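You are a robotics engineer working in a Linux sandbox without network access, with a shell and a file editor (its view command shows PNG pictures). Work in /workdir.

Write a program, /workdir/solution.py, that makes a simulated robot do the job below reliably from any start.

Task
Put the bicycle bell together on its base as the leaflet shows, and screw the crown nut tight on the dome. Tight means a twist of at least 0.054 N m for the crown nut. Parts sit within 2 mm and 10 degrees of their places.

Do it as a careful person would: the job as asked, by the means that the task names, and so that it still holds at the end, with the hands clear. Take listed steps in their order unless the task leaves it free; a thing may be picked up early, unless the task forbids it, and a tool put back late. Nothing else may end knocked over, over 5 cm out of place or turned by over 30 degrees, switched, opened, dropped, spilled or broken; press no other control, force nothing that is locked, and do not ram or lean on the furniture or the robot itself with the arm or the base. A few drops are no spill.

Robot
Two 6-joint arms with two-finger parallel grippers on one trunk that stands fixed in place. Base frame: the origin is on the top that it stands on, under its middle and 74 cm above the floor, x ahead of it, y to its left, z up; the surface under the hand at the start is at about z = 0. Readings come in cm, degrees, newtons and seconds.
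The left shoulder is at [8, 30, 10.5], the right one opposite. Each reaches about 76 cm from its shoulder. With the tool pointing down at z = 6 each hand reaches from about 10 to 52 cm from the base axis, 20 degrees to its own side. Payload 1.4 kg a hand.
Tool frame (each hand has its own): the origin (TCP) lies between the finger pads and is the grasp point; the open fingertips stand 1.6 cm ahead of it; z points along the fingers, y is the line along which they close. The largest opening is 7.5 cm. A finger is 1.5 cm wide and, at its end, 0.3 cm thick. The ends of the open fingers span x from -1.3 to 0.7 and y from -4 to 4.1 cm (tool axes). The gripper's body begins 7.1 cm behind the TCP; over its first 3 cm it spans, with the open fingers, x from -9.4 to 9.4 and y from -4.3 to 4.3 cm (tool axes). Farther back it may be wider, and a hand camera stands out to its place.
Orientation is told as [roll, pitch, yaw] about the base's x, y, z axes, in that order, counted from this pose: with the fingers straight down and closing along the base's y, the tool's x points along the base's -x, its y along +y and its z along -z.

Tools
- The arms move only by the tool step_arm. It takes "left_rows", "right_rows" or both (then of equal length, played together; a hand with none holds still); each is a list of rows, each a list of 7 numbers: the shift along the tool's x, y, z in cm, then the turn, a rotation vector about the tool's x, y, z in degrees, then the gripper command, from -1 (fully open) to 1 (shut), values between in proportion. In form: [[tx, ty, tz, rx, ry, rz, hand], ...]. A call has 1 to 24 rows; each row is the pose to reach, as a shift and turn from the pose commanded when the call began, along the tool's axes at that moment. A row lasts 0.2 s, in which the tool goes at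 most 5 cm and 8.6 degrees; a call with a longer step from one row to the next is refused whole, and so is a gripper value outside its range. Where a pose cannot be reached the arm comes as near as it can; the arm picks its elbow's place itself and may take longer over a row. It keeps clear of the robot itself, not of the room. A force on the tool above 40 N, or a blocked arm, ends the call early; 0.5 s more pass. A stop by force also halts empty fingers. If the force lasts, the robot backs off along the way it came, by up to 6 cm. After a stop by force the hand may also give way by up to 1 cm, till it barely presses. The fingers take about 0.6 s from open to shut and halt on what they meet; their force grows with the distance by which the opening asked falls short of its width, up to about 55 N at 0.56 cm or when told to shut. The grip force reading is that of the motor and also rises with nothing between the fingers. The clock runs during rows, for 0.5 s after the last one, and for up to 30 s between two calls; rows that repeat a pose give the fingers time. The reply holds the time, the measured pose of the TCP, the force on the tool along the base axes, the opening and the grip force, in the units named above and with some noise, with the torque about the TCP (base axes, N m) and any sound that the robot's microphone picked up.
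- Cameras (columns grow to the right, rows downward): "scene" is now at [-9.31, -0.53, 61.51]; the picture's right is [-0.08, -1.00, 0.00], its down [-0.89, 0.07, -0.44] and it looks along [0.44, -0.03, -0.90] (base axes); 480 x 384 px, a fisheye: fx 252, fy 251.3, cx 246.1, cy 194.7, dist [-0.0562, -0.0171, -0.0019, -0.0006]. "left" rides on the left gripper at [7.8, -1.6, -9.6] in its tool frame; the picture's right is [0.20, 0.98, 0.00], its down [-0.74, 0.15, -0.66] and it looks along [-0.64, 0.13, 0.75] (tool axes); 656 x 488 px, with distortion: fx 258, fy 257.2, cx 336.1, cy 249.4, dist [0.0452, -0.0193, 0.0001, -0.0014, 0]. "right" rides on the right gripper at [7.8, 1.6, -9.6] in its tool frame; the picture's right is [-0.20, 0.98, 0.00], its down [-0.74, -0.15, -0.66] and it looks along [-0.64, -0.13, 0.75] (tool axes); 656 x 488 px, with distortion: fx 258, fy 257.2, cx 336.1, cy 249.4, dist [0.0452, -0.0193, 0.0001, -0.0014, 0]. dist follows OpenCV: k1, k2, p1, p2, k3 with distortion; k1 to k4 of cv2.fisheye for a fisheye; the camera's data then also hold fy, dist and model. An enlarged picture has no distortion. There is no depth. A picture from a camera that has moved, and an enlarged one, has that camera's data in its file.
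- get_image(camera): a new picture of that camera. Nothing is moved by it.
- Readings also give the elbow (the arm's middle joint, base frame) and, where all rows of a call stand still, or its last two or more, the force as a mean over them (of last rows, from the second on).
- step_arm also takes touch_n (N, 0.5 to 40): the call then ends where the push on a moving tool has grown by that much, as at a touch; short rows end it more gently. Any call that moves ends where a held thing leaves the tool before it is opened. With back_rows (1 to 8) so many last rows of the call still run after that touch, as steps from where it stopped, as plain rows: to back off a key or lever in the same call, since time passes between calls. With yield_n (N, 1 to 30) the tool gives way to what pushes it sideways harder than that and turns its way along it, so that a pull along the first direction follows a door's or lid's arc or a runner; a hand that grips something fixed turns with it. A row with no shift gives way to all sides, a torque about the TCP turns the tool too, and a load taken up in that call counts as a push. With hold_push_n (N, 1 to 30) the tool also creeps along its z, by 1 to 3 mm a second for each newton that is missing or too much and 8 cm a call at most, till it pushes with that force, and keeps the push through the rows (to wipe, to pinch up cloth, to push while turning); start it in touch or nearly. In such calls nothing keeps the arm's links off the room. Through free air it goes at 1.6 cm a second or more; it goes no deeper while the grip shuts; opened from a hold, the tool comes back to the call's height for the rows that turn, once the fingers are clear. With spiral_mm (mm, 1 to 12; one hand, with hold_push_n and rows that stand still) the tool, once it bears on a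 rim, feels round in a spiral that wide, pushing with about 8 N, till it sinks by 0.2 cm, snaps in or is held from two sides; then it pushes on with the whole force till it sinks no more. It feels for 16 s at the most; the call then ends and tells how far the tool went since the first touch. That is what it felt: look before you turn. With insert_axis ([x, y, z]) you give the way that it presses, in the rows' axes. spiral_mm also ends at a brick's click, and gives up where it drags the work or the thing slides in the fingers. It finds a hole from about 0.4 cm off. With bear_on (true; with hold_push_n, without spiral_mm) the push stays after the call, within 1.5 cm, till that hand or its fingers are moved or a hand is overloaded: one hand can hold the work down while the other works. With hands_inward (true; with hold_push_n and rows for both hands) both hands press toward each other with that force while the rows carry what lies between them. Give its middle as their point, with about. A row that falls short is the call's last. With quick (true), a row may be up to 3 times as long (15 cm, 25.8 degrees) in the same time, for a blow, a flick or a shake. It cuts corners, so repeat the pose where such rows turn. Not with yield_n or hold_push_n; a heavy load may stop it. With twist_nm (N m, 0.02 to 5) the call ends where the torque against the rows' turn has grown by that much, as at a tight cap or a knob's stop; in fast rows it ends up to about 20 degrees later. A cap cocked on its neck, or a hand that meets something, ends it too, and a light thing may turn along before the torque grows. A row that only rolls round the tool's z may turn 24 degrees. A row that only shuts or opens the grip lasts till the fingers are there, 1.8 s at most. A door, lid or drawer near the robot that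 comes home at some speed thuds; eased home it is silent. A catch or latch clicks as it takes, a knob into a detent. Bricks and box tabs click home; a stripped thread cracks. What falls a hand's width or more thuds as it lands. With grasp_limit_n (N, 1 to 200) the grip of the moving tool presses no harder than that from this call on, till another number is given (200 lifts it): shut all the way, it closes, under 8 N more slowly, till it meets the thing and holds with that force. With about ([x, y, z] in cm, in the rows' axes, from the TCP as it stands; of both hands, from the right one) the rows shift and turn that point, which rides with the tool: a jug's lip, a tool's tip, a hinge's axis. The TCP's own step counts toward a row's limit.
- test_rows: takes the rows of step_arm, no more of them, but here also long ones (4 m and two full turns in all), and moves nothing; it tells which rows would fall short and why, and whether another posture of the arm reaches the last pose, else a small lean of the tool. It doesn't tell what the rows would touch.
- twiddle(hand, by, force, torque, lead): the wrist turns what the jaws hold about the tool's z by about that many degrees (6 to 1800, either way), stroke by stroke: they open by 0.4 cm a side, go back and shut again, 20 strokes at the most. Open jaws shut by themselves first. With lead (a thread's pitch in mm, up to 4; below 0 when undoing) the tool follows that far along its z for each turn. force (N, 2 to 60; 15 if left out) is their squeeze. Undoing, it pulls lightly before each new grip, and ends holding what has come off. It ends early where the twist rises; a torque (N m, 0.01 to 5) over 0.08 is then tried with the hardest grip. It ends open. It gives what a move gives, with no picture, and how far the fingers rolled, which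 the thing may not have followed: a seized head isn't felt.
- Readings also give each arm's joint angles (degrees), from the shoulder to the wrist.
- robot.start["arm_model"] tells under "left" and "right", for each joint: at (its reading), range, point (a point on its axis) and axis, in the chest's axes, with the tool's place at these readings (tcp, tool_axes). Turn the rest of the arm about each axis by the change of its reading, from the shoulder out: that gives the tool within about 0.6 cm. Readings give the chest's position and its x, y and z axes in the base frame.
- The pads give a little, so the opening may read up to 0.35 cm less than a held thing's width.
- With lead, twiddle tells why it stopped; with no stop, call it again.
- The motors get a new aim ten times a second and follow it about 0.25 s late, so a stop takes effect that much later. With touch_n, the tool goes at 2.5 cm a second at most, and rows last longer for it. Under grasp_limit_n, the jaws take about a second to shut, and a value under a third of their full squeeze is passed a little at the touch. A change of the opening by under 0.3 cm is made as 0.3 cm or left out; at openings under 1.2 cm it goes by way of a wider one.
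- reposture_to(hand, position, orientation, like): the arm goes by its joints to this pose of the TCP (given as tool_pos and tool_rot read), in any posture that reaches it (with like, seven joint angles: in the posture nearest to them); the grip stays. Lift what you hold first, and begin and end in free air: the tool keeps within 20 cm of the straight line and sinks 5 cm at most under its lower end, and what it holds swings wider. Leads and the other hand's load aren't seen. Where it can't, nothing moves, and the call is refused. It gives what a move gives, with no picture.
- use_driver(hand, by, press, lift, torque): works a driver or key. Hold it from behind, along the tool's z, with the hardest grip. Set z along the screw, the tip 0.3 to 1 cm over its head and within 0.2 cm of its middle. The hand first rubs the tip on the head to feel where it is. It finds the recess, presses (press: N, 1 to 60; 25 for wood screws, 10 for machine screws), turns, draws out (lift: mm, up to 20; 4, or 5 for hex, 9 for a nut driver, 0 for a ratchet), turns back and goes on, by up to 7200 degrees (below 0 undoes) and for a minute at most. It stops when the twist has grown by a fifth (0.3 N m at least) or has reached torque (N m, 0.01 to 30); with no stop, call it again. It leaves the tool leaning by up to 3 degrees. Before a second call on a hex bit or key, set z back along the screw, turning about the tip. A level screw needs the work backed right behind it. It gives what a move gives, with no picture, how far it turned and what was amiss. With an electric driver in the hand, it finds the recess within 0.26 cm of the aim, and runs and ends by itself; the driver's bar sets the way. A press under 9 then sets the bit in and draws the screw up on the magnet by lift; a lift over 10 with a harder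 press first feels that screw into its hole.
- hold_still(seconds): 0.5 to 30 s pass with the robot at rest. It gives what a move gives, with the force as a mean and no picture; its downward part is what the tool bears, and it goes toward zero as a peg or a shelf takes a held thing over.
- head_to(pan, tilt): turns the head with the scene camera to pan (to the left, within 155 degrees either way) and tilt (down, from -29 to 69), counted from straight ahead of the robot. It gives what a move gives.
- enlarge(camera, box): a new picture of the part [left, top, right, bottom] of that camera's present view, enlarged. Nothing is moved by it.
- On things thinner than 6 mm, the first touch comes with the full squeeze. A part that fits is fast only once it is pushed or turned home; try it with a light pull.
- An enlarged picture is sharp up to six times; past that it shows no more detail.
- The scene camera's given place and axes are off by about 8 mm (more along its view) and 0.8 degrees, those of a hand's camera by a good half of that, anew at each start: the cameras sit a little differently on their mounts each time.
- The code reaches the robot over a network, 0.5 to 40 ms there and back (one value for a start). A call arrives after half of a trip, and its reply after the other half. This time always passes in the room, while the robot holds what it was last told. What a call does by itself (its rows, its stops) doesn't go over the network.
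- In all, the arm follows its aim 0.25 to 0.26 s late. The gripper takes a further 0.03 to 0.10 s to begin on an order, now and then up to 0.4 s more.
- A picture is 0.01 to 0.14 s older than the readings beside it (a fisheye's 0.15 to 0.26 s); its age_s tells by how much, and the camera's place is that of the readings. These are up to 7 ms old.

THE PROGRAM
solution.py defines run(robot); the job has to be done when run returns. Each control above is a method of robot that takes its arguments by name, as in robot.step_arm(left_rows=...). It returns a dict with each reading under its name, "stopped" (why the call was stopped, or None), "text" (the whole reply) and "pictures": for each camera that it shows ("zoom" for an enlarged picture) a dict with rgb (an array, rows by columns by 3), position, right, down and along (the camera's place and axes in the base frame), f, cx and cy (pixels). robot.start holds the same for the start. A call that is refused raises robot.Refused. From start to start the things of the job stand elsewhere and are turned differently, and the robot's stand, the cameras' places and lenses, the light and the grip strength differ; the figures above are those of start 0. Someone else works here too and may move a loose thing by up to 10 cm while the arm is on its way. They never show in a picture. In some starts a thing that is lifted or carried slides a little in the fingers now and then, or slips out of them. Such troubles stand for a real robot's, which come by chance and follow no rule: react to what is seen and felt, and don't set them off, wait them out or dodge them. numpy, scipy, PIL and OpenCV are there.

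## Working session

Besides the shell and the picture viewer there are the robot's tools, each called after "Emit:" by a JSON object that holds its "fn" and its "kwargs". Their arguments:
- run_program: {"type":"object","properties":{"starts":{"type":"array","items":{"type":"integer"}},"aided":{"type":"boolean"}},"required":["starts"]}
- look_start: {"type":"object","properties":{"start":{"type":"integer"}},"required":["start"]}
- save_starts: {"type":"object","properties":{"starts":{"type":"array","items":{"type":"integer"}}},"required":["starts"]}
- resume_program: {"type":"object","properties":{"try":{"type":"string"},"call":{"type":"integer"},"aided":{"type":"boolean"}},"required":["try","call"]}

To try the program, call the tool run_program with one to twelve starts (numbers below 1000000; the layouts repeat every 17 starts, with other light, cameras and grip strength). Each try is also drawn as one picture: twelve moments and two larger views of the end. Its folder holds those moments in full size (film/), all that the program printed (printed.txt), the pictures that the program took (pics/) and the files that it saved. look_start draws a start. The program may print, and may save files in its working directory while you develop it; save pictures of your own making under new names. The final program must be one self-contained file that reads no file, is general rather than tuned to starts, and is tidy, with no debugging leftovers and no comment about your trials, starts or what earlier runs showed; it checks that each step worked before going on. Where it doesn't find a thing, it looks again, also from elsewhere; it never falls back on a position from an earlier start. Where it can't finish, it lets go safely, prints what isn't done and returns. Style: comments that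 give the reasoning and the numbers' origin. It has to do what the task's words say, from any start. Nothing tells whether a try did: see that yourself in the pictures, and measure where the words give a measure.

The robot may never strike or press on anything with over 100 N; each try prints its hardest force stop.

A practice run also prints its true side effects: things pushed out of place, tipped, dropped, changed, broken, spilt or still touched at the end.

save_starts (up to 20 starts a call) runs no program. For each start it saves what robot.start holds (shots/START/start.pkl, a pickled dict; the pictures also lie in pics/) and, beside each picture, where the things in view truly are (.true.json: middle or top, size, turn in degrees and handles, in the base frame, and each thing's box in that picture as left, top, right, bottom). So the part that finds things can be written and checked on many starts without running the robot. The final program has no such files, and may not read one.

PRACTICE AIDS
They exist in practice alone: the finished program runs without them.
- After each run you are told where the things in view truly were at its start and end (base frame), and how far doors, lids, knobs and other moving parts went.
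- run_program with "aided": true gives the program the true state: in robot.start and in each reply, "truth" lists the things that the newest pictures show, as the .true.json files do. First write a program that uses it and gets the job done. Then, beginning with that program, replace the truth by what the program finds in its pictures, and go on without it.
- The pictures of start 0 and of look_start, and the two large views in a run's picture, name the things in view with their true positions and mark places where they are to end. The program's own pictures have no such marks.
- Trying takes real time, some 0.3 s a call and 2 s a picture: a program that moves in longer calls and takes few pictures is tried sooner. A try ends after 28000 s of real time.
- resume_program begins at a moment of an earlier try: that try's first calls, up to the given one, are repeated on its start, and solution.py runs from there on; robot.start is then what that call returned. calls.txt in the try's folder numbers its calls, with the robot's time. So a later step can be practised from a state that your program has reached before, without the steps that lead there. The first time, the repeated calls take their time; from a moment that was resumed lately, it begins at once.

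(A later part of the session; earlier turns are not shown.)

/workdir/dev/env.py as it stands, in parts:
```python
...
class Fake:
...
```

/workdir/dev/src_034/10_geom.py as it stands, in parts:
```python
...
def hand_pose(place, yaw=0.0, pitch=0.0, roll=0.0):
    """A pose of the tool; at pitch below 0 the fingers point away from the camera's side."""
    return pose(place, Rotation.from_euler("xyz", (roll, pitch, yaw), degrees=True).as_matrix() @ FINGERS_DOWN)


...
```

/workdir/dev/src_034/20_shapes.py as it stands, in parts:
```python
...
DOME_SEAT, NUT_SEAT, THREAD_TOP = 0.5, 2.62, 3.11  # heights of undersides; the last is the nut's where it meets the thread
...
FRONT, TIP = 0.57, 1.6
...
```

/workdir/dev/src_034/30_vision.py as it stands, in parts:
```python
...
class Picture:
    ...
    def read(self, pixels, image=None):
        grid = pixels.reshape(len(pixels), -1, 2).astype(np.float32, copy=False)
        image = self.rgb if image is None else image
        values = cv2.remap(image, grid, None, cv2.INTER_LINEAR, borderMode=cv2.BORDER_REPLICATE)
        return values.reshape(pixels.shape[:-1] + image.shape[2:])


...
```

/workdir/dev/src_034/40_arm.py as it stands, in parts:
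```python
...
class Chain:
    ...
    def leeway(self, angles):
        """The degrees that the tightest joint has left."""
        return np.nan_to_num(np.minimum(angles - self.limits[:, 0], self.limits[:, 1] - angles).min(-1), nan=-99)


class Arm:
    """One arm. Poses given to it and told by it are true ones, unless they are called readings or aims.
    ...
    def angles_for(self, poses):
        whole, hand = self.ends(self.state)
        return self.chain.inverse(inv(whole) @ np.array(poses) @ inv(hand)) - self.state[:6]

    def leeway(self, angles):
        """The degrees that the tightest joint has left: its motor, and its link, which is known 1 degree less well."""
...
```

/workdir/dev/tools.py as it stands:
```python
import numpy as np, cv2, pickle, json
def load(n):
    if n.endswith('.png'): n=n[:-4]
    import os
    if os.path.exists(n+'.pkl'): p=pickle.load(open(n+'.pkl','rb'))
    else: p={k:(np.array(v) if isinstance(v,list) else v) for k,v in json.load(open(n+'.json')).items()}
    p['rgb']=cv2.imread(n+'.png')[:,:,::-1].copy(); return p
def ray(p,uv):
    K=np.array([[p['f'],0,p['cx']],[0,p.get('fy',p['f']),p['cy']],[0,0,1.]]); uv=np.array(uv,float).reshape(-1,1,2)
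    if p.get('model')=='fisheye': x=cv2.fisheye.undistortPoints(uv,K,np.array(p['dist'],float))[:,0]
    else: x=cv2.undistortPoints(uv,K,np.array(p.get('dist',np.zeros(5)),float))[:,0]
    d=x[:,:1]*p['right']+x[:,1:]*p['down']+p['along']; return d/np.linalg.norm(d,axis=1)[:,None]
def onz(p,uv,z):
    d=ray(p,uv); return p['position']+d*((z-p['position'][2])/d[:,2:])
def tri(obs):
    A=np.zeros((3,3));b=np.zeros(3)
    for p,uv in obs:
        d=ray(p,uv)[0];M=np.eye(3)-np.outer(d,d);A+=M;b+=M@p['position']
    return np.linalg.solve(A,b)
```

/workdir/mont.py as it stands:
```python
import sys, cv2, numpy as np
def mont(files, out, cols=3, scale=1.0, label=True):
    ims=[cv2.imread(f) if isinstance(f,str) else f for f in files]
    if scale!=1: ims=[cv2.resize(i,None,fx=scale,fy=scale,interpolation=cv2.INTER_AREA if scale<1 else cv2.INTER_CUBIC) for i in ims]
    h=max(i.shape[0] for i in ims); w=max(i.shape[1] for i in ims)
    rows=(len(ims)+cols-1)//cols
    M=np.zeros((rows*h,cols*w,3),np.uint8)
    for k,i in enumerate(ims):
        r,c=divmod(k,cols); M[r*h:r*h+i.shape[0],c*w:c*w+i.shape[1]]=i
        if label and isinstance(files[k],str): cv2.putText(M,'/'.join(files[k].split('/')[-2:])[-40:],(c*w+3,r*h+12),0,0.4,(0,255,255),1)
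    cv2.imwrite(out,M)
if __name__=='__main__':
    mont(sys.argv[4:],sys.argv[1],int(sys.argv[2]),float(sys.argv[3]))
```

```bash
cd /workdir; for s in 254 256 260; do echo == $s; awk '/PLAN crown nut/,0' runs/034_start$s/log.txt | grep -E "PLAN|twiddled|twist|TROUBLE|FINAL|inspect|grasped|stopped|SOUND|UNSEATED|   at |miss" | cut -c1-200; done
```

```text
== 254
PLAN crown nut right m3.49 sl0.0 pl1.40 as0.00 [32.04 -8.72  0.91] t0 [ 0. -0. 86.] [  0.   0. 135.] [0.   0.   0.17]
   miss [-0.09 -0.1  -0.78] False 0.0
   miss [-0.07 -0.1   0.11] False 0.0
   miss [-0.02 -0.05 -0.01] False 0.0
grasped 1.29 1.42 [-0.03  0.09 -0.02  0.21 -0.07 -0.03]
   at [ 0.02  0.18 -1.44] 0.8308583506434611 in hand [ 0.05  0.01 -0.01  0.38 -0.62 -0.14] lag [0.08 0.04 0.08] [0.7 1.6 0.4] 1.29
   at [-0.04 -0.05 -0.9 ] 1.141612687799798 in hand [-0.    0.01  0.02  0.74 -0.49 -0.08] lag [-0.03  0.05  0.06] [-0.8 -0.5 -0.9] 1.29
   at [-0.14  0.02 -0.93] 1.1605008083516513 in hand [-0.02  0.02  0.    1.03  0.83  0.1 ] lag [0.   0.04 0.08] [0.  0.6 0. ] 1.29
   at [ 0.01 -0.01 -0.88] 0.6350852045364053 in hand [ 0.01  0.    0.01 -0.02 -0.65 -0.05] lag [-0.11 -0.01  0.03] [-0.5 -0.4 -0.4] 1.29
   at [ 0.    0.03 -0.47] 1.6422409838619165 in hand [-0.01  0.03 -0.03  1.68  0.36 -0.11] lag [-0.09 -0.04  0.04] [ 0.1 -1.9 -0.6] 1.33
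twiddled fingers rolled: 720.0; strokes: 6 height 0.32452719643258376 -61.84336956118997 2.2
   miss [-0.07  0.02 -0.08] False 0.0
   miss [-0.03  0.08 -0.01] False 0.0
twiddled fingers rolled: 0.0; strokes: 0; stopped: the arm has no room for the strokes height 0.31903772484461257 -71.70646955322809 2.1
   miss [ 0.03  0.05 -0.06] False 0.0
twiddled fingers rolled: 240.0; strokes: 8 height 0.18379154940057596 -64.03387122595375 2.2
   miss [-0.07  0.12  0.14] False 0.0
   miss [-0.03  0.1   0.1 ] False 0.0
   miss [-0.   -0.08  0.07] False 0.0
twiddled fingers rolled: 0.0; strokes: 0; stopped: the arm has no room for the strokes height 0.2740209849342339 -64.10197078244808 2.1
   miss [-0.03 -0.01  0.04] False 0.0
twiddled fingers rolled: 0.0; strokes: 0; stopped: the arm has no room for the strokes height 0.2746486313678922 -69.10366896287499 2.1
   miss [-0.   -0.08 -0.13] False 0.0
   miss [0.02 0.11 0.01] False 0.0
   miss [ 0.01 -0.07  0.09] False 0.0
twiddled fingers rolled: 0.0; strokes: 0; stopped: the arm has no room for the strokes height 0.1882072974832827 -69.16966933615738 2.1
   miss [ 0.02 -0.03  0.1 ] False 0.0
   miss [-0.    0.03  0.02] False 0.0
twiddled fingers rolled: 0.0; strokes: 0; stopped: the arm has no room for the strokes height 0.26985652563055496 -69.23116894499596 2.1
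   miss [-0.02  0.11 -0.01] False 0.0
   miss [ 0.04 -0.07  0.07] False 0.0
twiddled fingers rolled: 0.0; strokes: 0; stopped: the arm has no room for the strokes height 0.1880319774717112 -69.1208977799137 2.1
   miss [ 0.03 -0.08  0.04] False 0.0
   miss [ 0.05  0.05 -0.  ] False 0.0
twiddled fingers rolled: 0.0; strokes: 0; stopped: the arm has no room for the strokes height 0.273273769720058 -69.27253923871137 2.1
   miss [-0.01  0.05 -0.05] False 0.0
twiddled fingers rolled: 0.0; strokes: 0; stopped: the arm has no room for the strokes height 0.18727386415322655 -69.29330755236327 2.1
   miss [0.01 0.1  0.14] False 0.0
   miss [-0.05  0.06 -0.04] False 0.0
twiddled fingers rolled: 0.0; strokes: 0; stopped: the arm has no room for the strokes height 0.18882538073880362 -69.24974836673435 2.1
   miss [-0.01  0.08  0.  ] False 0.0
twiddled fingers rolled: 0.0; strokes: 0; stopped: the arm has no room for the strokes height 0.18495250885552394 -69.11016445643037 2.1
   miss [ 0.08  0.11 -0.03] False 0.0
   miss [-0.    0.02  0.08] False 0.0
twiddled fingers rolled: 0.0; strokes: 0; stopped: the arm has no room for the strokes height 0.2757719554263325 -69.31653531808723 2.1
   miss [ 0.   -0.01 -0.01] False 0.0
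TROUBLE crown nut the nut doesn't go further down
PLAN crown nut left m3.56 sl0.0 pl1.40 as0.00 [23.13  2.92 10.02] t0 [ 0. -0. 22.] [   0.    0. -105.] [0.   0.   0.17]
   miss [-0.16 -0.03 -0.93] False 0.0
   miss [-0.    0.13 -0.01] False 0.0
   miss [-0.11  0.05  0.03] False 0.0
grasped 1.33 1.42 [-0.12 -0.03  0.03 -0.03  0.   -0.25]
   at [-0.01  0.   -0.28] 0.5638961934477076 in hand [ 0.01 -0.01  0.   -0.07  0.04  0.07] lag [-0.05  0.09  0.01] [ 0.4 -0.2  1.4] 1.33
twiddled fingers rolled: 720.0; strokes: 5 height 0.15639543983608029 -93.67264371528142 2.2
   miss [-0.08  0.13 -0.11] False 0.0
   miss [-0.04 -0.01  0.04] False 0.0
twiddled fingers rolled: 720.0; strokes: 5 height 0.0018266212560131834 -64.13398028470516 2.2
   miss [ 0.04 -0.02 -0.03] False 0.0
twiddled fingers rolled: 15.0; strokes: 2; stopped: the twist at the wrist rose to the torque asked for height -0.002454324682513942 84.10180719070603 2.2
   miss [-0.    0.04  0.02] False 0.0
twist 0.1 0.18239604188211458 0.005812565545086031 76.94429339049525 1.29
   miss [-0.11  0.06  0.01] False 0.0
   miss [-0.06  0.    0.02] False 0.0
twist 0.1 0.0916116761178778 0.02400682895794234 67.4929225857817 1.29
twist 0.1 -0.0016915700995468047 0.02400682895794234 64.3483247086222 1.29
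twist 0.1 0.0722671169785395 0.02400682895794234 61.820673589115685 1.26
twist 0.1 0.15102174698504628 0.02400682895794234 59.55144692938548 1.29
FINAL crown nut [ 0.01 -0.    0.   -0.04 -0.42 -0.  ] 0.7622983350535429
== 256
PLAN crown nut left m2.97 sl0.0 pl1.40 as0.00 [31.48 15.4   0.02] t0 [  0.  -0. -88.] [ 0.  0. 60.] [0.   0.   0.17]
   miss [-0.13  0.13 -0.97] False 0.0
   miss [0.03 0.02 0.04] False 0.0
grasped 1.34 1.42 [-0.   -0.03  0.   -0.12  0.09 -0.23]
   at [-1.02  0.08 -1.19] 0.792242016831283 in hand [-0.   -0.01 -0.05 -0.04 -0.01 -0.  ] lag [ 0.09 -0.    0.13] [-0.3  0.   0.2] 1.34
   at [-0.16  0.13 -1.14] 1.3515610759424652 in hand [ 0.01  0.    0.   -0.22 -1.05 -0.  ] lag [ 0.02 -0.05  0.04] [-1.   0.1 -1.4] 1.34
   at [-0.13  0.1  -0.86] 0.8155482942374804 in hand [-0.01  0.   -0.01  0.1   0.95  0.06] lag [0.09 0.02 0.13] [-0.9  0.2 -0.9] 1.34
   at [-0.24  0.03 -0.96] 1.1328596424405422 in hand [ 0.   -0.    0.02 -0.03 -1.05 -0.22] lag [-0.04  0.01  0.1 ] [-0.2  1.1 -1.2] 1.34
   at [-0.01  0.08 -0.77] 0.9156970010366938 in hand [ 0.    0.01 -0.03  0.04  0.95  0.13] lag [0.09 0.06 0.04] [-0.3  0.  -0.7] 1.34
   at [-0.12 -0.02 -0.8 ] 0.3800477505919077 in hand [-0.    0.    0.01  0.14  0.17 -0.06] lag [ 0.01  0.01 -0.  ] [-1.   0.6 -0.7] 1.34
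   at [-0.15 -0.   -0.87] 0.4882568074625598 in hand [ 0.01 -0.   -0.01 -0.18 -0.1  -0.17] lag [-0.01 -0.05  0.19] [ 0.3 -0.3  1.7] 1.34
   at [ 0.02  0.03 -0.75] 0.2907867156950071 in hand [-0.02 -0.01 -0.   -0.29  0.03  0.09] lag [ 0.06  0.03 -0.05] [-0.5  0.5  0.2] 1.34
   at [ 0.04  0.   -0.56] 0.7956928101940655 in hand [ 0.    0.    0.01  0.1  -0.59  0.02] lag [0.06 0.06 0.01] [ 0.7 -1.2  0. ] 1.34
   at [-0.   -0.01 -0.48] 1.3289908428565107 in hand [ 0.01 -0.   -0.02 -0.03 -0.5  -0.02] lag [0.05 0.06 0.08] [ 2.3 -2.2  5. ] 1.34
twiddled fingers rolled: 0.0; strokes: 0; stopped: the wrist has no room to roll height 0.467569541411855 114.43680565968911 2.11
   miss [-0.04  0.02 -0.  ] False 0.0
twiddled fingers rolled: 0.0; strokes: 0; stopped: the wrist has no room to roll height 0.46759387199185376 114.3788981682947 2.11
   miss [-0.   -0.   -0.01] False 0.0
twiddled fingers rolled: 0.0; strokes: 0; stopped: the wrist has no room to roll height 0.4701193460140711 114.26651845298163 2.11
   miss [-0.    0.02  0.03] False 0.0
TROUBLE crown nut the nut doesn't go further down
PLAN crown nut right m3.42 sl0.0 pl1.40 as0.00 [28.13 -7.15 10.2 ] t0 [ -0.   0. -30.] [  0.   0. 120.] [0.   0.   0.17]
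   miss [ 0.05  0.04 -1.05] False 0.0
   miss [-0.08  0.01  0.01] False 0.0
grasped 1.34 1.42 [-0.06 -0.01 -0.02  0.   -0.    0.25]
   at [-0.    0.   -0.47] 0.7407445457749047 in hand [ 0.02 -0.01 -0.03 -0.31 -0.12  0.03] lag [ 0.03  0.   -0.01] [-0.9 -0.8 -0.9] 1.34
twiddled fingers rolled: 720.0; strokes: 5 height 0.3331155458434374 61.97683746341207 2.08
   miss [0.02 0.05 0.05] False 0.0
twiddled fingers rolled: 720.0; strokes: 5 height 0.20524954423774133 54.29039682802434 2.11
   miss [-0.08  0.08 -0.02] False 0.0
   miss [-0.03 -0.03  0.03] False 0.0
twiddled fingers rolled: 720.0; strokes: 5 height 0.06850196166183053 51.34473939240746 2.08
   miss [-0.04  0.05  0.  ] False 0.0
twiddled fingers rolled: 262.0; strokes: 4; stopped: the twist at the wrist rose to the torque asked for height 0.03650342413763674 -10.626789769589978 2.11
   miss [-0.03  0.06  0.05] False 0.0
twist 0.1 0.049070881570050504 0.012908615248326028 -2.8903407007745465 1.28
twist 0.1 0.04939943369422459 0.012908615248326028 -0.2844046030370487 1.28
twist 0.1 0.029590683523266676 0.012908615248326028 2.4761182202633996 1.28
twist 0.1 0.04605377427465014 0.012908615248326028 4.929909273493988 1.28
twist 0.1 0.07233431864499078 0.012908615248326028 7.2414825101793925 1.28
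twist 0.1 0.15276098562052637 0.012908615248326028 9.579093318313907 1.28
   miss [0.02 0.07 0.02] False 0.0
twist 0.1 0.11263350287924671 0.01580397017084646 17.640893522853556 1.28
FINAL crown nut [-0.01 -0.04 -0.01 -0.62  0.15 -0.  ] 0.8009836479791813
== 260
PLAN crown nut right m3.33 sl0.0 pl1.40 as0.00 [36.26  8.5   0.01] t0 [  0.   0. 158.] [  0.   0. 105.] [0.   0.   0.17]
   miss [-0.06 -0.01 -1.13] False 0.0
   miss [-0.04  0.02  0.07] False 0.0
grasped 1.33 1.42 [ 0.11  0.04 -0.06 -0.11 -0.26 -0.29]
   at [ 0.02  0.05 -1.13] 1.5446756404967923 in hand [ 0.07  0.01 -0.2   1.32 -0.17 -0.03] lag [ 0.07 -0.14 -0.04] [0.5 0.8 0.3] 1.33
   at [-0.05 -0.04 -0.9 ] 0.4890518409313994 in hand [-0.    0.   -0.   -0.26  0.38 -0.01] lag [-0.01  0.04  0.06] [-0.8  0.1 -0.8] 1.33
   at [-0.    0.03 -0.81] 0.6627187962209268 in hand [ 0.    0.    0.    0.06 -0.45  0.  ] lag [ 0.02 -0.02  0.06] [1.5 1.5 0.1] 1.33
   at [-0.   -0.02 -0.48] 0.125768768385064 in hand [ 0.05 -0.   -0.02 -0.27  0.55  0.02] lag [ 0.01 -0.05  0.06] [2.1 1.4 1.5] 1.33
twiddled fingers rolled: 720.0; strokes: 6 height 0.33839008269193194 -64.37396394206782 2.2
   miss [-0.05 -0.08 -0.1 ] False 0.0
   miss [-0.    0.    0.02] False 0.0
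twiddled fingers rolled: 720.0; strokes: 6 height 0.19999560807808692 -65.30820482061642 2.11
   miss [-0.02  0.05  0.01] False 0.0
twiddled fingers rolled: 720.0; strokes: 6 height 0.06243005208411745 -66.05503789869391 2.2
   miss [-0.04  0.05 -0.  ] False 0.0
twiddled fingers rolled: 435.0; strokes: 5; stopped: the twist at the wrist rose to the torque asked for height -0.012721899907077727 -51.91966970240748 2.2
   miss [-0.02  0.04 -0.01] False 0.0
twist 0.1 0.046188149120977184 0.008269687608901932 -44.505904089068686 1.27
twist 0.1 0.014238288951486542 0.008269687608901932 -41.43615686606103 1.27
twist 0.1 0.0264948873573186 0.008269687608901932 -38.70819059289423 1.27
twist 0.1 0.039272263614649736 0.008269687608901932 -36.2246962357975 1.27
twist 0.1 0.012241959644879967 0.008269687608901932 -33.426930197871265 1.27
twist 0.1 0.04183767900327099 0.008269687608901932 -30.586317420968474 1.27
twist 0.1 0.019955066778925362 0.008269687608901932 -28.000069092350547 1.27
twist 0.1 0.052284929687445456 0.008269687608901932 -25.567386551149642 1.27
twist 0.1 0.04988549271378201 0.008269687608901932 -22.817276850378708 1.27
twist 0.1 0.030270707079109865 0.008269687608901932 -20.038985453099063 1.27
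twist 0.1 0.026539629788189717 0.008269687608901932 -17.443455484873144 1.27
twist 0.1 0.06130499153804233 0.008269687608901932 -14.961515726490125 1.27
twist 0.1 0.03678387610779985 0.008269687608901932 -12.24720007687211 1.27
   miss [-0.1   0.07 -0.01] False 0.0
   miss [-0.07  0.05 -0.01] False 0.0
twist 0.1 0.0602695081934489 0.015768796278073503 -4.248425099179689 1.27
twist 0.1 0.029889106947197354 0.015768796278073503 -1.5899936654219902 1.27
twist 0.1 0.0243641173695638 0.015768796278073503 0.9019649925829708 1.27
twist 0.1 0.04614650356313188 0.015768796278073503 3.5159667697179158 1.27
twist 0.1 0.045143338029173766 0.015768796278073503 6.314528975585939 1.27
twist 0.1 0.02765982815308289 0.015768796278073503 8.797437344995979 1.27
twist 0.1 0.03799090939719153 0.015768796278073503 11.509216620211584 1.27
twist 0.1 0.024267563327380497 0.015768796278073503 14.029876851907966 1.27
twist 0.1 0.04110205933261426 0.015768796278073503 16.710014410439978 1.27
twist 0.1 0.03299937083612355 0.015768796278073503 19.4357247067482 1.27
twist 0.1 0.024456639846363086 0.015768796278073503 21.996727020588306 1.27
twist 0.1 0.04885260805320018 0.015768796278073503 24.850863048171046 1.27
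twist 0.1 0.019543376755897367 0.015768796278073503 27.45544492233662 1.27
   miss [-0.17  0.1  -0.03] False 0.0
   miss [-0.09  0.03 -0.02] False 0.0
twist 0.1 -0.003424337853294214 0.006774135791253753 35.891774774550406 1.3
twist 0.1 0.018740544343041905 0.006774135791253753 38.24318646711307 1.3
twist 0.1 0.012109117715737978 0.006774135791253753 41.00744787188733 1.3
twist 0.1 0.017133883329840824 0.006774135791253753 43.71329868354231 1.3
twist 0.1 0.021959131677969312 0.006774135791253753 46.55088651060952 1.3
twist 0.1 -0.0017166087038918715 0.006774135791253753 49.15967388111516 1.3
twist 0.1 0.012571151344714242 0.006774135791253753 51.68427443534497 1.3
twist 0.1 0.030338387103202944 0.006774135791253753 54.70213398106173 1.3
twist 0.1 0.023018243356767006 0.006774135791253753 57.57481241336506 1.3
twist 0.1 0.014026883311749252 0.006774135791253753 60.402904216318824 1.3
twist 0.1 0.008240929213415092 0.006774135791253753 63.22246358835056 1.3
twist 0.1 0.03477597820784391 0.006774135791253753 65.98509587830148 1.3
twist 0.1 0.1292741483710664 0.006774135791253753 68.05208153252767 1.3
   miss [-0.11  0.21 -0.06] False 0.0
   miss [ 0.07 -0.1  -0.18] False 0.0
   miss [-0.01  0.02 -0.07] False 0.0
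twist 0.1 0.09958449914254625 0.0014728601198220517 72.02294382523525 1.27
twist 0.1 0.07630591259053758 0.0014728601198220517 75.17199879510036 1.27
twist 0.1 0.038704852588397363 0.0014728601198220517 77.98630339910096 1.27
twist 0.1 0.10428081548690628 0.0014728601198220517 80.63905260110391 1.27
FINAL crown nut [ 0.15 -0.09 -0.1  -0.21 -0.38  0.  ] 0.7748851141929323
TROUBLE crown nut the crown nut doesn't sit in its place
```

```bash
cd /workdir; for s in 241 242 254 256 258 260 263 264 265 266 268 271; do echo == $s; grep -E "FINAL|UNSEATED|SOUND|RETRACE" runs/034_start$s/log.txt | cut -c1-110; done
```

```text
== 241
FINAL thumb lever [-0.02  0.01 -0.    0.03  0.13 -0.05] 0.7957265630493011
FINAL lever spring [-0.01 -0.    0.02 -0.27  0.05 -0.  ] 0.816431164437217
FINAL double gear [-0.01  0.01  0.01  0.14 -0.07  0.  ] 0.7814779434427093
FINAL keeper link [-0.    0.01  0.02 -0.22 -0.01  0.46] 0.9232108074022791
FINAL rotor arm [ 0.01 -0.02  0.03 -0.33 -0.11  0.12] 0.8493665697715583
FINAL first striker ring [-0.12  0.01 -0.02  0.1  -2.49 -0.  ] 0.806313057690638
FINAL second striker ring [-0.06  0.01  0.03  0.06 -0.16  0.  ] 0.8121055052688261
FINAL bell dome [-0.02 -0.08  0.   -2.52  0.89  0.  ] 0.781932547408665
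FINAL crown nut [ 0.02  0.01 -0.06  0.63  0.49 -0.  ] 0.7282255442734783
== 242
FINAL thumb lever [ 0.02 -0.01 -0.    0.02  0.17  0.19] 0.7763225158762491
FINAL lever spring [ 0.02  0.    0.02  0.52 -0.16 -0.32] 0.7807438913570146
FINAL double gear [-0.01 -0.02  0.01  0.18  0.1   0.  ] 0.7559204959630299
FINAL keeper link [ 0.03  0.    0.01 -0.2  -0.04  0.13] 0.9019108960546954
FINAL rotor arm [-0.    0.03  0.04  0.57 -0.03 -0.04] 0.8253826991465888
FINAL first striker ring [ 0.09 -0.07 -0.02  0.79  2.36  0.  ] 0.7911131199417079
FINAL second striker ring [-0.03 -0.    0.04  0.08 -0.19 -0.  ] 0.7891531951328641
FINAL bell dome [ 0.02  0.    0.01 -0.16 -0.17 -0.  ] 0.7581454216228591
FINAL crown nut [ 0.01 -0.   -0.05  0.07  0.09 -0.  ] 0.7766866194445682
== 254
FINAL thumb lever [-0.01  0.02  0.    0.04  0.17 -0.23] 0.7705982388081868
FINAL lever spring [-0.02 -0.05  0.03 -1.06 -0.2  -0.62] 0.7838871854410424
FINAL double gear [ 0.   -0.01  0.02  0.22  0.35 -0.  ] 0.7605918430985736
FINAL keeper link [-0.03 -0.01  0.01 -0.35  0.05  0.5 ] 0.9095541232734621
FINAL rotor arm [-0.01  0.03  0.04  0.57 -0.02 -0.01] 0.815692033418862
FINAL first striker ring [-0.1  -0.05 -0.02 -0.22 -2.5   0.  ] 0.7943962366692853
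FINAL second striker ring [ 0.06  0.03  0.03  0.12  0.4  -0.  ] 0.766620919915691
FINAL bell dome [ 0.01 -0.01 -0.01 -0.12 -0.27  0.  ] 0.7909800398238658
FINAL crown nut [ 0.01 -0.    0.   -0.04 -0.42 -0.  ] 0.7622983350535429
== 256
FINAL thumb lever [ 0.01  0.02 -0.   -0.03  0.   -0.11] 0.7863591052015793
FINAL lever spring [ 0.02 -0.03  0.02  0.06  0.06  0.37] 0.810802008539098
FINAL double gear [-0.02  0.02  0.01 -0.08 -0.15 -0.  ] 0.7753926257758139
FINAL keeper link [ 0.02  0.01  0.01 -0.27  0.01  0.24] 0.9056960173937689
FINAL rotor arm [ 0.01 -0.02  0.04 -0.78  0.05 -0.42] 0.8203426414096638
FINAL first striker ring [ 0.07 -0.01 -0.02  0.16  2.58  0.  ] 0.795640173265708
FINAL second striker ring [-0.05  0.02  0.04  0.18  0.02  0.  ] 0.7972393593887976
FINAL bell dome [ 0.03 -0.01 -0.   -0.39 -0.34  0.  ] 0.7817210685573996
FINAL crown nut [-0.01 -0.04 -0.01 -0.62  0.15 -0.  ] 0.8009836479791813
== 258
FINAL thumb lever [-0.02 -0.01 -0.   -0.04  0.09 -0.11] 0.7916756565220828
FINAL lever spring [0.02 0.02 0.02 0.16 0.09 0.05] 0.7618326810755769
FINAL double gear [-0.02  0.01  0.02  0.01  0.12  0.  ] 0.7953886463575237
FINAL keeper link [ 0.01  0.    0.01 -0.15 -0.08 -0.15] 0.9355089991483597
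FINAL rotor arm [ 0.02 -0.01  0.04 -0.41 -0.04  0.45] 0.8359207584666999
FINAL first striker ring [-0.1   0.04 -0.02 -0.14 -2.46 -0.  ] 0.7927088714569903
FINAL second striker ring [-0.07  0.02  0.04  0.17  0.11 -0.  ] 0.8071633919553528
FINAL bell dome [ 0.01  0.    0.   -0.01 -0.22  0.  ] 0.7972515051063431
FINAL crown nut [ 0.02 -0.01 -0.05  0.12  0.14  0.  ] 0.8407160307241766
== 260
FINAL thumb lever [-0.    0.    0.   -0.13 -0.08  0.06] 0.8054376301136046
FINAL lever spring [-0.01 -0.    0.02  0.11  0.07  2.29] 0.7984044252306538
FINAL double gear [-0.01  0.02  0.01  0.05  0.05 -0.  ] 0.7980634486430289
FINAL keeper link [-0.02  0.02  0.01 -0.05 -0.04  0.11] 0.9397835326196087
FINAL rotor arm [ 0.   -0.04  0.04 -0.62  0.03  0.19] 0.8120299440864724
FINAL first striker ring [ 0.11  0.02 -0.02 -0.29  2.28 -0.  ] 0.8363769818060905
FINAL second striker ring [-0.02 -0.07  0.03  0.21 -0.11 -0.  ] 0.8406826768255348
FINAL bell dome [-0.02 -0.01  0.01 -0.67  0.72  0.  ] 0.8161610329190951
FINAL crown nut [ 0.15 -0.09 -0.1  -0.21 -0.38  0.  ] 0.7748851141929323
== 263
FINAL thumb lever [ 0.   -0.01 -0.   -0.08 -0.07  0.01] 0.8249184543504823
FINAL lever spring [ 0.04  0.02  0.02 -0.68 -0.04  0.18] 0.7807082876387331
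FINAL double gear [ 0.01  0.01  0.02  0.1   0.01 -0.  ] 0.7836658439906824
FINAL keeper link [ 0.02 -0.    0.01 -0.01  0.01  0.12] 0.9332284409629343
FINAL rotor arm [-0.02 -0.01  0.05  0.34  0.04  0.23] 0.8711600850255835
FINAL first striker ring [ 0.1  -0.01 -0.02  0.07  2.56  0.  ] 0.8032369829757785
FINAL second striker ring [-0.06 -0.01  0.04 -0.03  0.12 -0.  ] 0.799285276602836
FINAL bell dome [ 0.    0.01  0.    0.45  0.18 -0.  ] 0.7889150974706622
FINAL crown nut [-0.02  0.01  0.02  0.31  0.44  0.  ] 0.8060993938035089
== 264
FINAL thumb lever [ 0.02 -0.01 -0.   -0.13 -0.01 -0.41] 0.8087812994300833
FINAL lever spring [ 0.    0.05  0.02 -0.1  -0.04  0.72] 0.7930872385573937
FINAL double gear [ 0.01  0.02  0.01 -0.11  0.05 -0.  ] 0.8159112300552444
FINAL keeper link [-0.01 -0.02  0.01 -0.14  0.    0.1 ] 0.9312108286153788
FINAL rotor arm [-0.02  0.    0.04 -0.32 -0.03 -0.23] 0.825827148251426
FINAL first striker ring [ 0.11  0.02 -0.02  0.16  2.38  0.  ] 0.7997621308602776
FINAL second striker ring [-0.04  0.02  0.04  0.03  0.    0.  ] 0.7795614950427356
FINAL bell dome [ 0.   -0.01 -0.   -0.26 -0.05 -0.  ] 0.8063832347810669
FINAL crown nut [ 0.   -0.01 -0.   -0.54  0.36  0.  ] 0.8093450660274607
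== 265
FINAL thumb lever [-0.02 -0.01 -0.    0.02 -0.04  0.11] 0.7879094543577179
FINAL lever spring [-0.04  0.01  0.02 -0.05 -0.04 -0.11] 0.8061123470269428
FINAL double gear [-0.01  0.03  0.02  0.2  -0.09 -0.  ] 0.7524055010204348
FINAL keeper link [ 0.01 -0.    0.01 -0.35 -0.07 -1.27] 0.9005021451555976
FINAL rotor arm [ 0.01 -0.    0.04 -0.58  0.    0.03] 0.8134418151079686
FINAL first striker ring [ 0.07  0.01 -0.01  0.41  2.23 -0.  ] 0.7839971363775168
FINAL second striker ring [-0.03  0.04  0.04  0.2  -0.06  0.  ] 0.775168050193776
FINAL bell dome [ 0.03 -0.02 -0.   -0.55 -0.56  0.  ] 0.7762071429203877
FINAL crown nut [ 0.02 -0.   -0.05 -0.11 -0.03  0.  ] 0.7901923127274029
== 266
FINAL thumb lever [-0.   -0.03  0.   -0.16  0.08 -0.92] 0.7494466023755683
FINAL lever spring [-0.03  0.09  0.01  1.65  0.05 -1.44] 0.7677060382147407
FINAL double gear [ 0.   -0.01  0.02  0.31  0.35 -0.  ] 0.7547445927805527
FINAL keeper link [ 0.01 -0.01  0.01  0.26 -0.13  0.05] 0.9288328389792376
FINAL rotor arm [-0.02 -0.    0.04  0.32 -0.02 -0.03] 0.8246294401929606
FINAL first striker ring [-0.11  0.02 -0.02 -0.28 -2.52 -0.  ] 0.8240901924460134
FINAL second striker ring [-0.07 -0.    0.04 -0.03 -0.07  0.  ] 0.8450268305605879
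FINAL bell dome [ 0.03 -0.   -0.01 -0.1  -0.43  0.  ] 0.7596786286985981
FINAL crown nut [ 0.03 -0.02 -0.01  0.26 -0.31  0.  ] 0.8601866520196936
== 268
FINAL thumb lever [-0.02 -0.   -0.   -0.02  0.15 -0.61] 0.7699809464458511
FINAL lever spring [-0.05 -0.01  0.01 -0.58 -0.36 -1.15] 0.7955313832302763
FINAL double gear [ 0.01 -0.01  0.01  0.08  0.01  0.  ] 0.7854350854679278
FINAL keeper link [ 0.03 -0.01  0.01 -0.29 -0.02 -0.55] 0.9344054463232997
FINAL rotor arm [ 0.01 -0.02  0.04 -0.51 -0.02 -0.02] 0.8408022682872409
FINAL first striker ring [ 0.11 -0.01 -0.02 -0.19  2.66 -0.  ] 0.8268749586858303
FINAL second striker ring [-0.07  0.01  0.04  0.09 -0.01  0.  ] 0.8340543856252824
FINAL bell dome [ 0.03  0.   -0.   -0.03 -0.74 -0.  ] 0.7582447329305354
FINAL crown nut [ 0.01  0.    0.    0.23 -0.25 -0.  ] 0.8055453540330811
== 271
FINAL thumb lever [-0.02 -0.   -0.   -0.07  0.08 -0.24] 0.8023062054362574
FINAL lever spring [-0.04  0.05  0.01 -0.09  0.17 -0.58] 0.7971935598350438
FINAL double gear [-0.02  0.    0.01  0.05  0.14  0.  ] 0.8019081281078612
FINAL keeper link [ 0.03 -0.01  0.01 -0.08 -0.03 -0.2 ] 0.9573925974322155
FINAL rotor arm [-0.01 -0.    0.04  0.69 -0.02 -0.1 ] 0.8219446644405339
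FINAL first striker ring [-0.08  0.03 -0.02 -0.27 -2.34 -0.  ] 0.8406699426617481
FINAL second striker ring [ 0.06 -0.01  0.03 -0.15  0.26  0.  ] 0.8424451528144818
FINAL bell dome [ 0.01 -0.   -0.   -0.04 -0.28 -0.  ] 0.8193677373486433
FINAL crown nut [ 0.    0.02  0.    0.43 -0.5  -0.  ] 0.7756518136726631
```

```bash
cd /workdir; cat > /tmp/t7.py <<'EOF'
exec(open('/workdir/dev/env.py').read())
F=Fake(0); arms=[Arm(F,s) for s in('left','right')]
print(arms[0].chain.limits)
for xy in [(33,-2),(28,-7),(33,-7),(28,-2),(33,-12),(33,8),(23,-12),(33,3),(23,3)]:
    for a in arms:
        tools=np.array([hand_pose((xy[0],xy[1],7.1+NUT_SEAT+0.25+TIP+0.2),y) for y in range(-180,180,30)])
        ang=a.angles_for(tools); lw=a.chain.leeway(ang); k=np.argsort(np.abs(np.nan_to_num(ang[:,5],nan=999)))[0]
        print(xy,a.side,ang[k].round(0),np.round(lw.max(),1))
EOF
python3 /tmp/t7.py; for r in runs/03[1-4]_start*; do n=${r##*start}; l=$((n%17)); h=$(grep "PLAN crown nut" $r/log.txt | awk '{printf "%s ",$4}'); t=$(grep twiddled $r/log.txt | sed -E 's/twiddled fingers rolled: ([0-9.]+); strokes: ([0-9]+).*/\1\/\2/' | sed 's/\.0//' | tr '\n' ' '); echo "L$l $n $h: $t"; done | sort -V
```

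```text
[[-148.  173.]
 [ -88.  118.]
 [   2.  175.]
 [ -88.   88.]
 [   2.  178.]
 [-118.  118.]]
(33, -2) left [51. 51. 32. 97. 90. -9.] 5.8
(33, -2) right [ 47.  38.  55.  87.  90. -13.] 9.1
(28, -7) left [ 57.  58.  19. 103.  90.  27.] 4.1
(28, -7) right [ 48.  20.  83.  77.  90. -12.] 13.7
(33, -7) left [48. 53. 29. 98. 90. 78.] -1.2
(33, -7) right [39. 29. 70. 81. 90.  9.] 12.1
(28, -2) left [56. 39. 55. 87. 90. -4.] 8.7
(28, -2) right [53. 29. 70. 81. 90. -7.] 12.1
(33, -12) left [ 54.  52.  32.  97.  90. 144.] -26.3
(33, -12) right [33. 21. 81. 78. 90.  3.] 13.1
(33, 8) left [38. 27. 73. 80. 90.  8.] 12.5
(33, 8) right [ 60.  53.  30.  98.  90. -90.] -2.8
(23, -12) left [ 73.  51.  33.  96.  90. -77.] -0.3
(23, -12) right [ 49.   4. 102.  74.  90. -11.] 14.3
(33, 3) left [43. 36. 59. 85. 90. 13.] 9.7
(33, 3) right [ 52.  60.  15. 105.  90.  -8.] 4.8
(23, 3) left [58. 20. 82. 77. 90. -2.] 13.2
(23, 3) right [62. 33. 63. 84. 90.  2.] 9.8
L0 221 right : 720/6 720/6 720/6 454/5 
L1 239 left left right : 0/0 0/0 0/0 720/5 720/5 720/5 257/4 
L1 256 left right : 0/0 0/0 0/0 720/5 720/5 720/5 262/4 
L2 240 right : 710/6 533/5 720/7 444/7 
L3 224 left right : 720/5 720/5 720/5 469/5 9/2 
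L3 241 left : 720/5 720/5 720/5 280/4 
L3 241 left : 720/5 720/5 720/5 452/5 
L3 258 left : 720/5 720/5 720/5 535/5 
L4 242 right : 610/6 720/7 650/8 620/6 26/2 
L4 242 : 
L5 226 right : 720/6 720/6 720/6 468/5 
L5 243 right : 720/6 720/6 720/6 199/4 
L5 260 right : 720/6 720/6 720/6 435/5 
L6 244 right : 720/6 720/6 720/6 271/4 
L7 228 left : 720/5 720/5 720/5 250/4 
L8 212 : 
L8 229 right : 720/6 720/6 720/6 449/7 
L8 263 right : 720/6 720/6 720/6 253/4 
L9 230 right : 700/5 646/6 490/4 720/5 47/2 
L9 247 right : 700/5 620/6 630/5 436/6 
L9 264 right : 700/5 540/4 598/6 609/6 
L10 231 right : 720/6 720/6 720/6 246/4 
L10 248 right : 720/6 720/6 720/6 454/5 
L10 265 right : 720/6 720/6 720/6 453/5 
L11 232 left left left : 376/7 420/7 260/8 360/8 332/8 270/8 450/8 1/2 
L11 249 left : 390/9 310/7 360/8 450/8 450/8 450/8 49/3 
L11 266 left : 720/6 450/8 360/8 390/9 450/8 212/6 
L12 233 right : 450/8 720/6 720/6 529/6 
L13 234 left right right right right : 180/2 720/6 720/5 720/5 495/5 
L13 251 left left right right : 720/5 720/5 720/5 452/5 
L13 268 left right : 720/6 720/5 720/5 221/4 
L14 235 : 
L15 253 left : 720/5 720/5 720/5 462/5 
L16 237 : 
L16 254 right left : 720/6 0/0 240/8 0/0 0/0 0/0 0/0 0/0 0/0 0/0 0/0 0/0 0/0 720/5 720/5 15/2 
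L16 254 : 
L16 271 right left : 720/5 720/5 720/5 254/4 grep: runs/031_start212/log.txt: No such file or directory
grep: runs/031_start212/log.txt: No such file or directory
```

View /workdir/runs/034_start265/film.png

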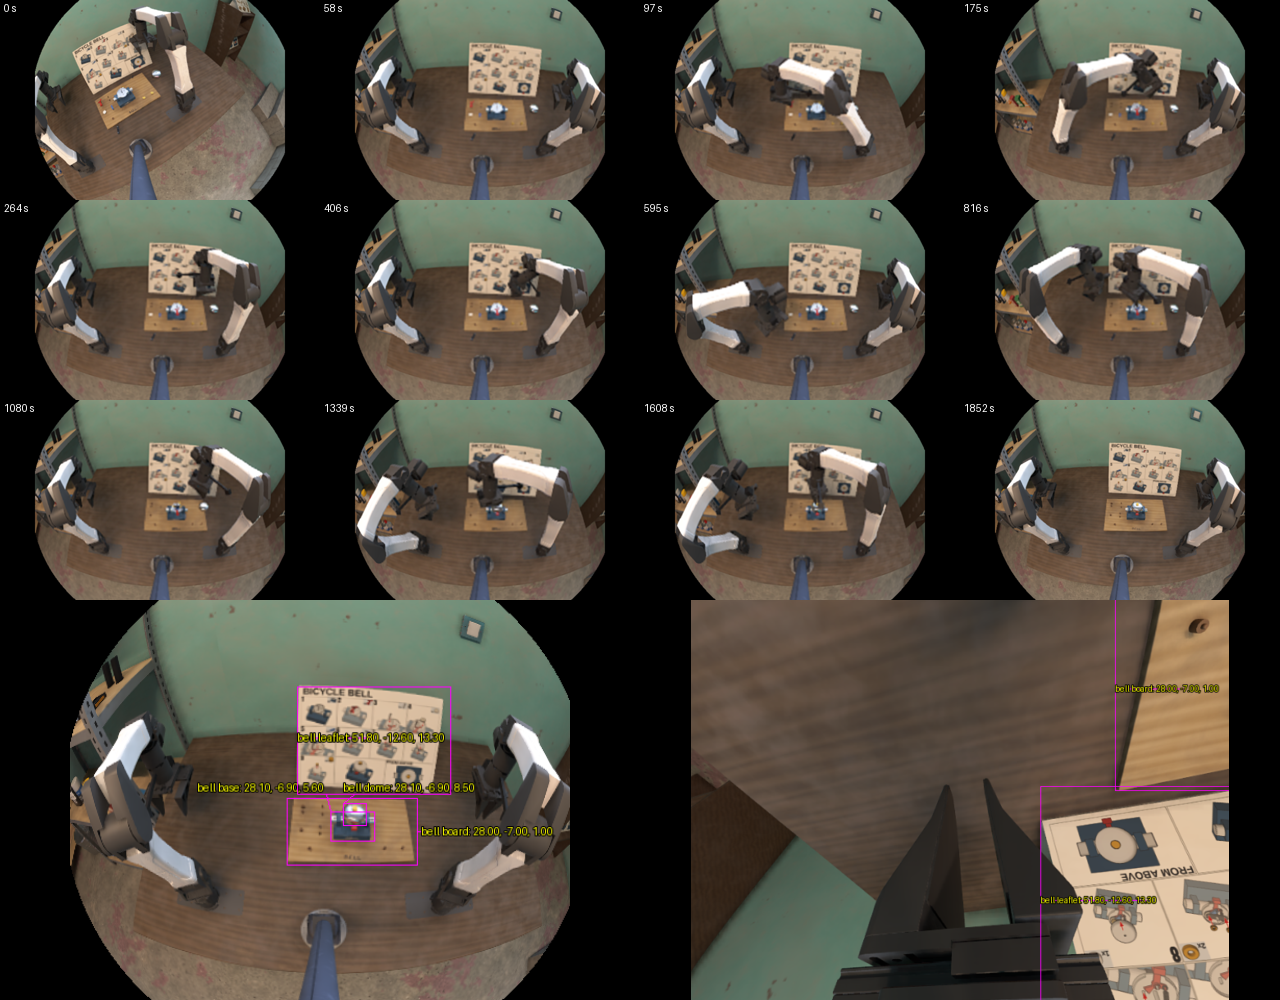

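```bash
cd /workdir; awk '/FINAL thumb lever/,/FINAL lever spring/' runs/034_start265/log.txt | grep -vE "orient|base |oracle|lag " | cut -c1-190
```

```text
FINAL thumb lever [-0.02 -0.01 -0.    0.02 -0.04  0.11] 0.7879094543577179
still double gear 1.3
still keeper link 1.15
still rotor arm 1.1
still first striker ring 1.47
still second striker ring 1.47
still bell dome 0.51
still crown nut 1.03
still lever spring -0.06
#60 t144 c53 scan lever spring 0.79 sup 0.72 n 87 [ 10.71 -10.69  -6.65  26.42   3.58 142.87]
#62 t158 c67 inspect lever spring 0.71 t25 sup 0.76 n 284 [ -0.02   0.47   1.17  32.38   8.67 145.54]
DRAG lever spring right [ 38.47 -18.31   2.97] [1.15 2.77 0.  ]
still double gear 1.28
still keeper link 1.15
still rotor arm 1.1
still first striker ring 1.47
still second striker ring 1.5
still bell dome 0.5
still crown nut 1.05
still lever spring -0.16
#66 t207 c77 scan lever spring 0.40 sup 0.48 n 102 [ 10.95 -10.58  -6.19  -3.35   3.68 150.46]
#68 t218 c89 inspect lever spring 0.73 t28 sup 0.71 n 307 [ -0.22   0.09  -0.38  28.67  24.28 142.12]
DRAG lever spring right [ 38.59 -17.93   2.67] [1.41 1.41 0.  ]
still double gear 1.32
still keeper link 1.15
still rotor arm 1.12
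still first striker ring 1.47
still second striker ring 1.49
still bell dome 0.52
still crown nut 1.03
still lever spring -0.0
#72 t255 c97 scan lever spring 0.54 sup 0.57 n 93 [ 10.95 -10.5   -6.49  12.65   3.43 148.78]
#74 t264 c110 inspect lever spring 0.67 t23 sup 0.68 n 325 [ -0.04   0.16   0.43  30.57   3.54 143.36]
PLAN lever spring right m-0.19 sl0.25 pl0.53 as-0.08 [ 38.7  -18.15   0.54] t23 [  2. -13. -30.] TURN [-0.82 -0.06  0.19]
#76 t286 c112 part lever spring sup 0.60 n 268 [ 0.21 -0.01 -0.14 -0.34 -1.61 -0.8 ]
   slide [-0.11  0.08  0.15]
#78 t289 c112 part lever spring sup 0.49 n 263 [-0.26  0.    0.05 -0.53  0.68  1.94]
   slide [ 0.02 -0.02 -0.03]
TROUBLE lever spring the lever spring isn't where it was seen
still double gear 1.34
still keeper link 1.15
still rotor arm 1.12
still first striker ring 1.45
still second striker ring 1.45
still bell dome 0.51
still crown nut 1.04
still lever spring 0.7
#81 t298 c127 inspect lever spring 0.68 t19 sup 0.69 n 319 [ -0.13  -0.26  -0.    25.78   2.78 144.59]
PLAN lever spring right m-1.76 sl0.25 pl0.43 as0.13 [ 38.61 -18.23   0.45] t19 [  3. -17. -30.] TURN [0.05 0.16 0.22]
#83 t320 c129 part lever spring sup 0.62 n 269 [-0.21  0.12  0.27  0.08  1.77  0.25]
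   slide [ 0.21 -0.15 -0.26]
#85 t322 c130 part lever spring sup 0.53 n 265 [ 0.37  0.02 -0.26 -1.48 -1.18  0.62]
   slide [-0.17  0.12  0.18]
   miss [ 0.18 -0.07 -1.26] False 0.0
#87 t328 c130 part lever spring sup 0.57 n 260 [ 0.25  0.12  0.09 -0.71 -1.81  0.75]
   slide [-0.08  0.05  0.07]
   miss [ 0.23 -0.01  0.01] False 0.0
#89 t332 c130 part lever spring sup 0.48 n 231 [ 0.24 -0.1   0.06 -6.02 -6.36 -6.36]
   slide [ 0.13 -0.09 -0.12]
TROUBLE lever spring the lever spring isn't where it was seen
still double gear 1.36
still keeper link 1.15
still rotor arm 1.09
still first striker ring 1.46
still second striker ring 1.48
still bell dome 0.48
still crown nut 1.07
still lever spring 0.66
#92 t341 c146 inspect lever spring 0.65 t20 sup 0.69 n 319 [ -0.54  -0.05   0.84  27.29   2.57 147.71]
DRAG lever spring right [ 38.46 -17.7    2.89] [1.15 2.77 0.  ]
still double gear 1.32
still keeper link 1.15
still rotor arm 1.11
still first striker ring 1.46
still second striker ring 1.46
still bell dome 0.51
still crown nut 1.03
still lever spring -0.21
#96 t382 c155 scan lever spring 0.29 sup 0.43 n 106 [ 10.55  -9.87  -6.18  -4.11   0.79 142.67]
#98 t392 c168 inspect lever spring 0.10 t124 sup 0.68 n 333 [  1.72  -0.31   0.55 110.42 -81.85 -61.17]
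#100 t433 c198 inspect lever spring 0.07 t108 sup 0.61 n 293 [ -0.01  -0.68   0.29  89.26 -70.75  50.05]
#102 t451 c210 inspect lever spring 0.65 t33 sup 0.72 n 351 [  0.58  -0.54  -0.14  35.12  27.84 144.35]
DRAG lever spring right [ 38.58 -17.29   2.92] [1.15 2.77 0.  ]
still double gear 1.32
still keeper link 1.15
still rotor arm 1.09
still first striker ring 1.47
still second striker ring 1.44
still bell dome 0.5
still crown nut 1.04
still lever spring -0.27
#106 t487 c218 scan lever spring 0.94 sup 0.78 n 117 [ 11.62 -10.43  -7.06   4.59   3.71 140.57]
#108 t500 c234 inspect lever spring 0.75 t0 sup 0.74 n 315 [  0.25   0.12   0.44   0.08  -0.04 139.11]
PLAN lever spring right m-0.05 sl0.04 pl0.78 as0.00 [ 39.89 -18.46   0.02] t0 [ -0.  15. 139.] TURN [-0.05  0.    0.13]
#110 t531 c236 part lever spring sup 0.69 n 351 [ 0.57 -0.03  0.03 -0.01  0.01  0.56]
   slide [-0.01  0.01 -0.04]
#112 t533 c236 part lever spring sup 0.71 n 345 [-0.1   0.02  0.23 -0.33  2.72 -0.35]
   slide [-0.05  0.07 -0.22]
   miss [-0.1  -0.03 -0.86] False 0.15
#114 t539 c236 part lever spring sup 0.69 n 344 [-0.04  0.02  0.02  0.01 -0.02 -0.13]
   slide [-0.04  0.06 -0.19]
   miss [-0.06 -0.05 -0.06] False 0.15
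   touch [0.16 0.02 0.04] [ 0.46 -0.12  0.63] [-1.6  1.5  9.2]
grasped 0.51 0.58 [ 0.2   0.2  -0.26  0.29 -1.13 -0.1 ]
lay down lever spring [20.2  15.93  2.01] 0.0
still double gear 1.34
still keeper link 1.16
still rotor arm 1.11
still first striker ring 1.46
still second striker ring 1.43
still bell dome 0.49
still crown nut 1.05
still lever spring 1.03
#117 t580 c256 inspect lever spring 0.70 t0 sup 0.67 n 369 [  0.01  -0.04  -0.29   0.     0.   -20.24]
PLAN lever spring right m2.44 sl0.0 pl1.40 as0.00 [19.96 15.92  0.03] t0 [ -0.   0. -20.] [0. 0. 8.] [0.9  0.   0.18]
#119 t609 c257 part lever spring sup 0.74 n 338 [0.   0.04 0.09 0.01 0.04 0.03]
   slide [ 0.05 -0.03 -0.11]
#121 t614 c257 part lever spring sup 0.72 n 334 [-0.03 -0.01 -0.    0.01  0.05 -0.01]
   slide [ 0.04 -0.02 -0.07]
   miss [ 0.   -0.04 -0.99] False 0.0
#123 t619 c257 part lever spring sup 0.71 n 331 [ 0.02  0.02  0.    0.02  0.03 -0.07]
   slide [ 0.04 -0.02 -0.07]
   miss [0.07 0.07 0.09] False 0.0
#125 t624 c258 part lever spring sup 0.72 n 332 [ 0.01 -0.01 -0.02  0.02  0.01  0.02]
   slide [ 0.02 -0.01 -0.03]
   miss [ 0.01 -0.03 -0.  ] False 0.0
grasped 0.51 0.58 [ 0.06 -0.04 -0.04 -0.43 -0.01  0.03]
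stand by left 6.646025449378378 34.71810559913275
#128 t635 c258 watch lever spring sup 0.74 n 486 [ 0.12 -0.06 -0.09 -1.73 -0.15 -0.94]
#129 t635 c259 watch lever spring sup 0.74 n 487 [ 0.04  0.   -0.03 -1.85  0.04 -0.81]
best seat 0.03 0.08 [ 0.  0. -0.] 2.133664826913829
#132 t637 c259 watch lever spring sup 0.72 n 490 [-0.06  0.07 -0.01 -0.07 -0.14  0.2 ]
#135 t640 c259 watch lever spring sup 0.73 n 484 [ 0.06 -0.09  0.    0.5   0.12 -0.23]
#138 t645 c260 watch lever spring sup 0.75 n 472 [ 0.01 -0.01 -0.03  1.65 -0.14  0.36]
#141 t651 c260 watch lever spring sup 0.76 n 467 [ 0.03 -0.   -0.01  0.13 -0.22 -0.03]
#144 t652 c260 watch lever spring sup 0.75 n 420 [-0.02  0.02  0.   -0.26 -0.07  0.08]
best seat 0.03 0.08 [ 0.  0. -0.] 0.3014447919183771
#147 t654 c260 watch lever spring sup 0.79 n 418 [ 0.01  0.02 -0.04  0.23  0.26 -0.15]
#150 t657 c261 watch lever spring sup 0.81 n 549 [-0.04  0.01  0.02 -0.05 -0.04 -0.11]
FINAL lever spring [-0.04  0.01  0.02 -0.05 -0.04 -0.11] 0.8061123470269428
```

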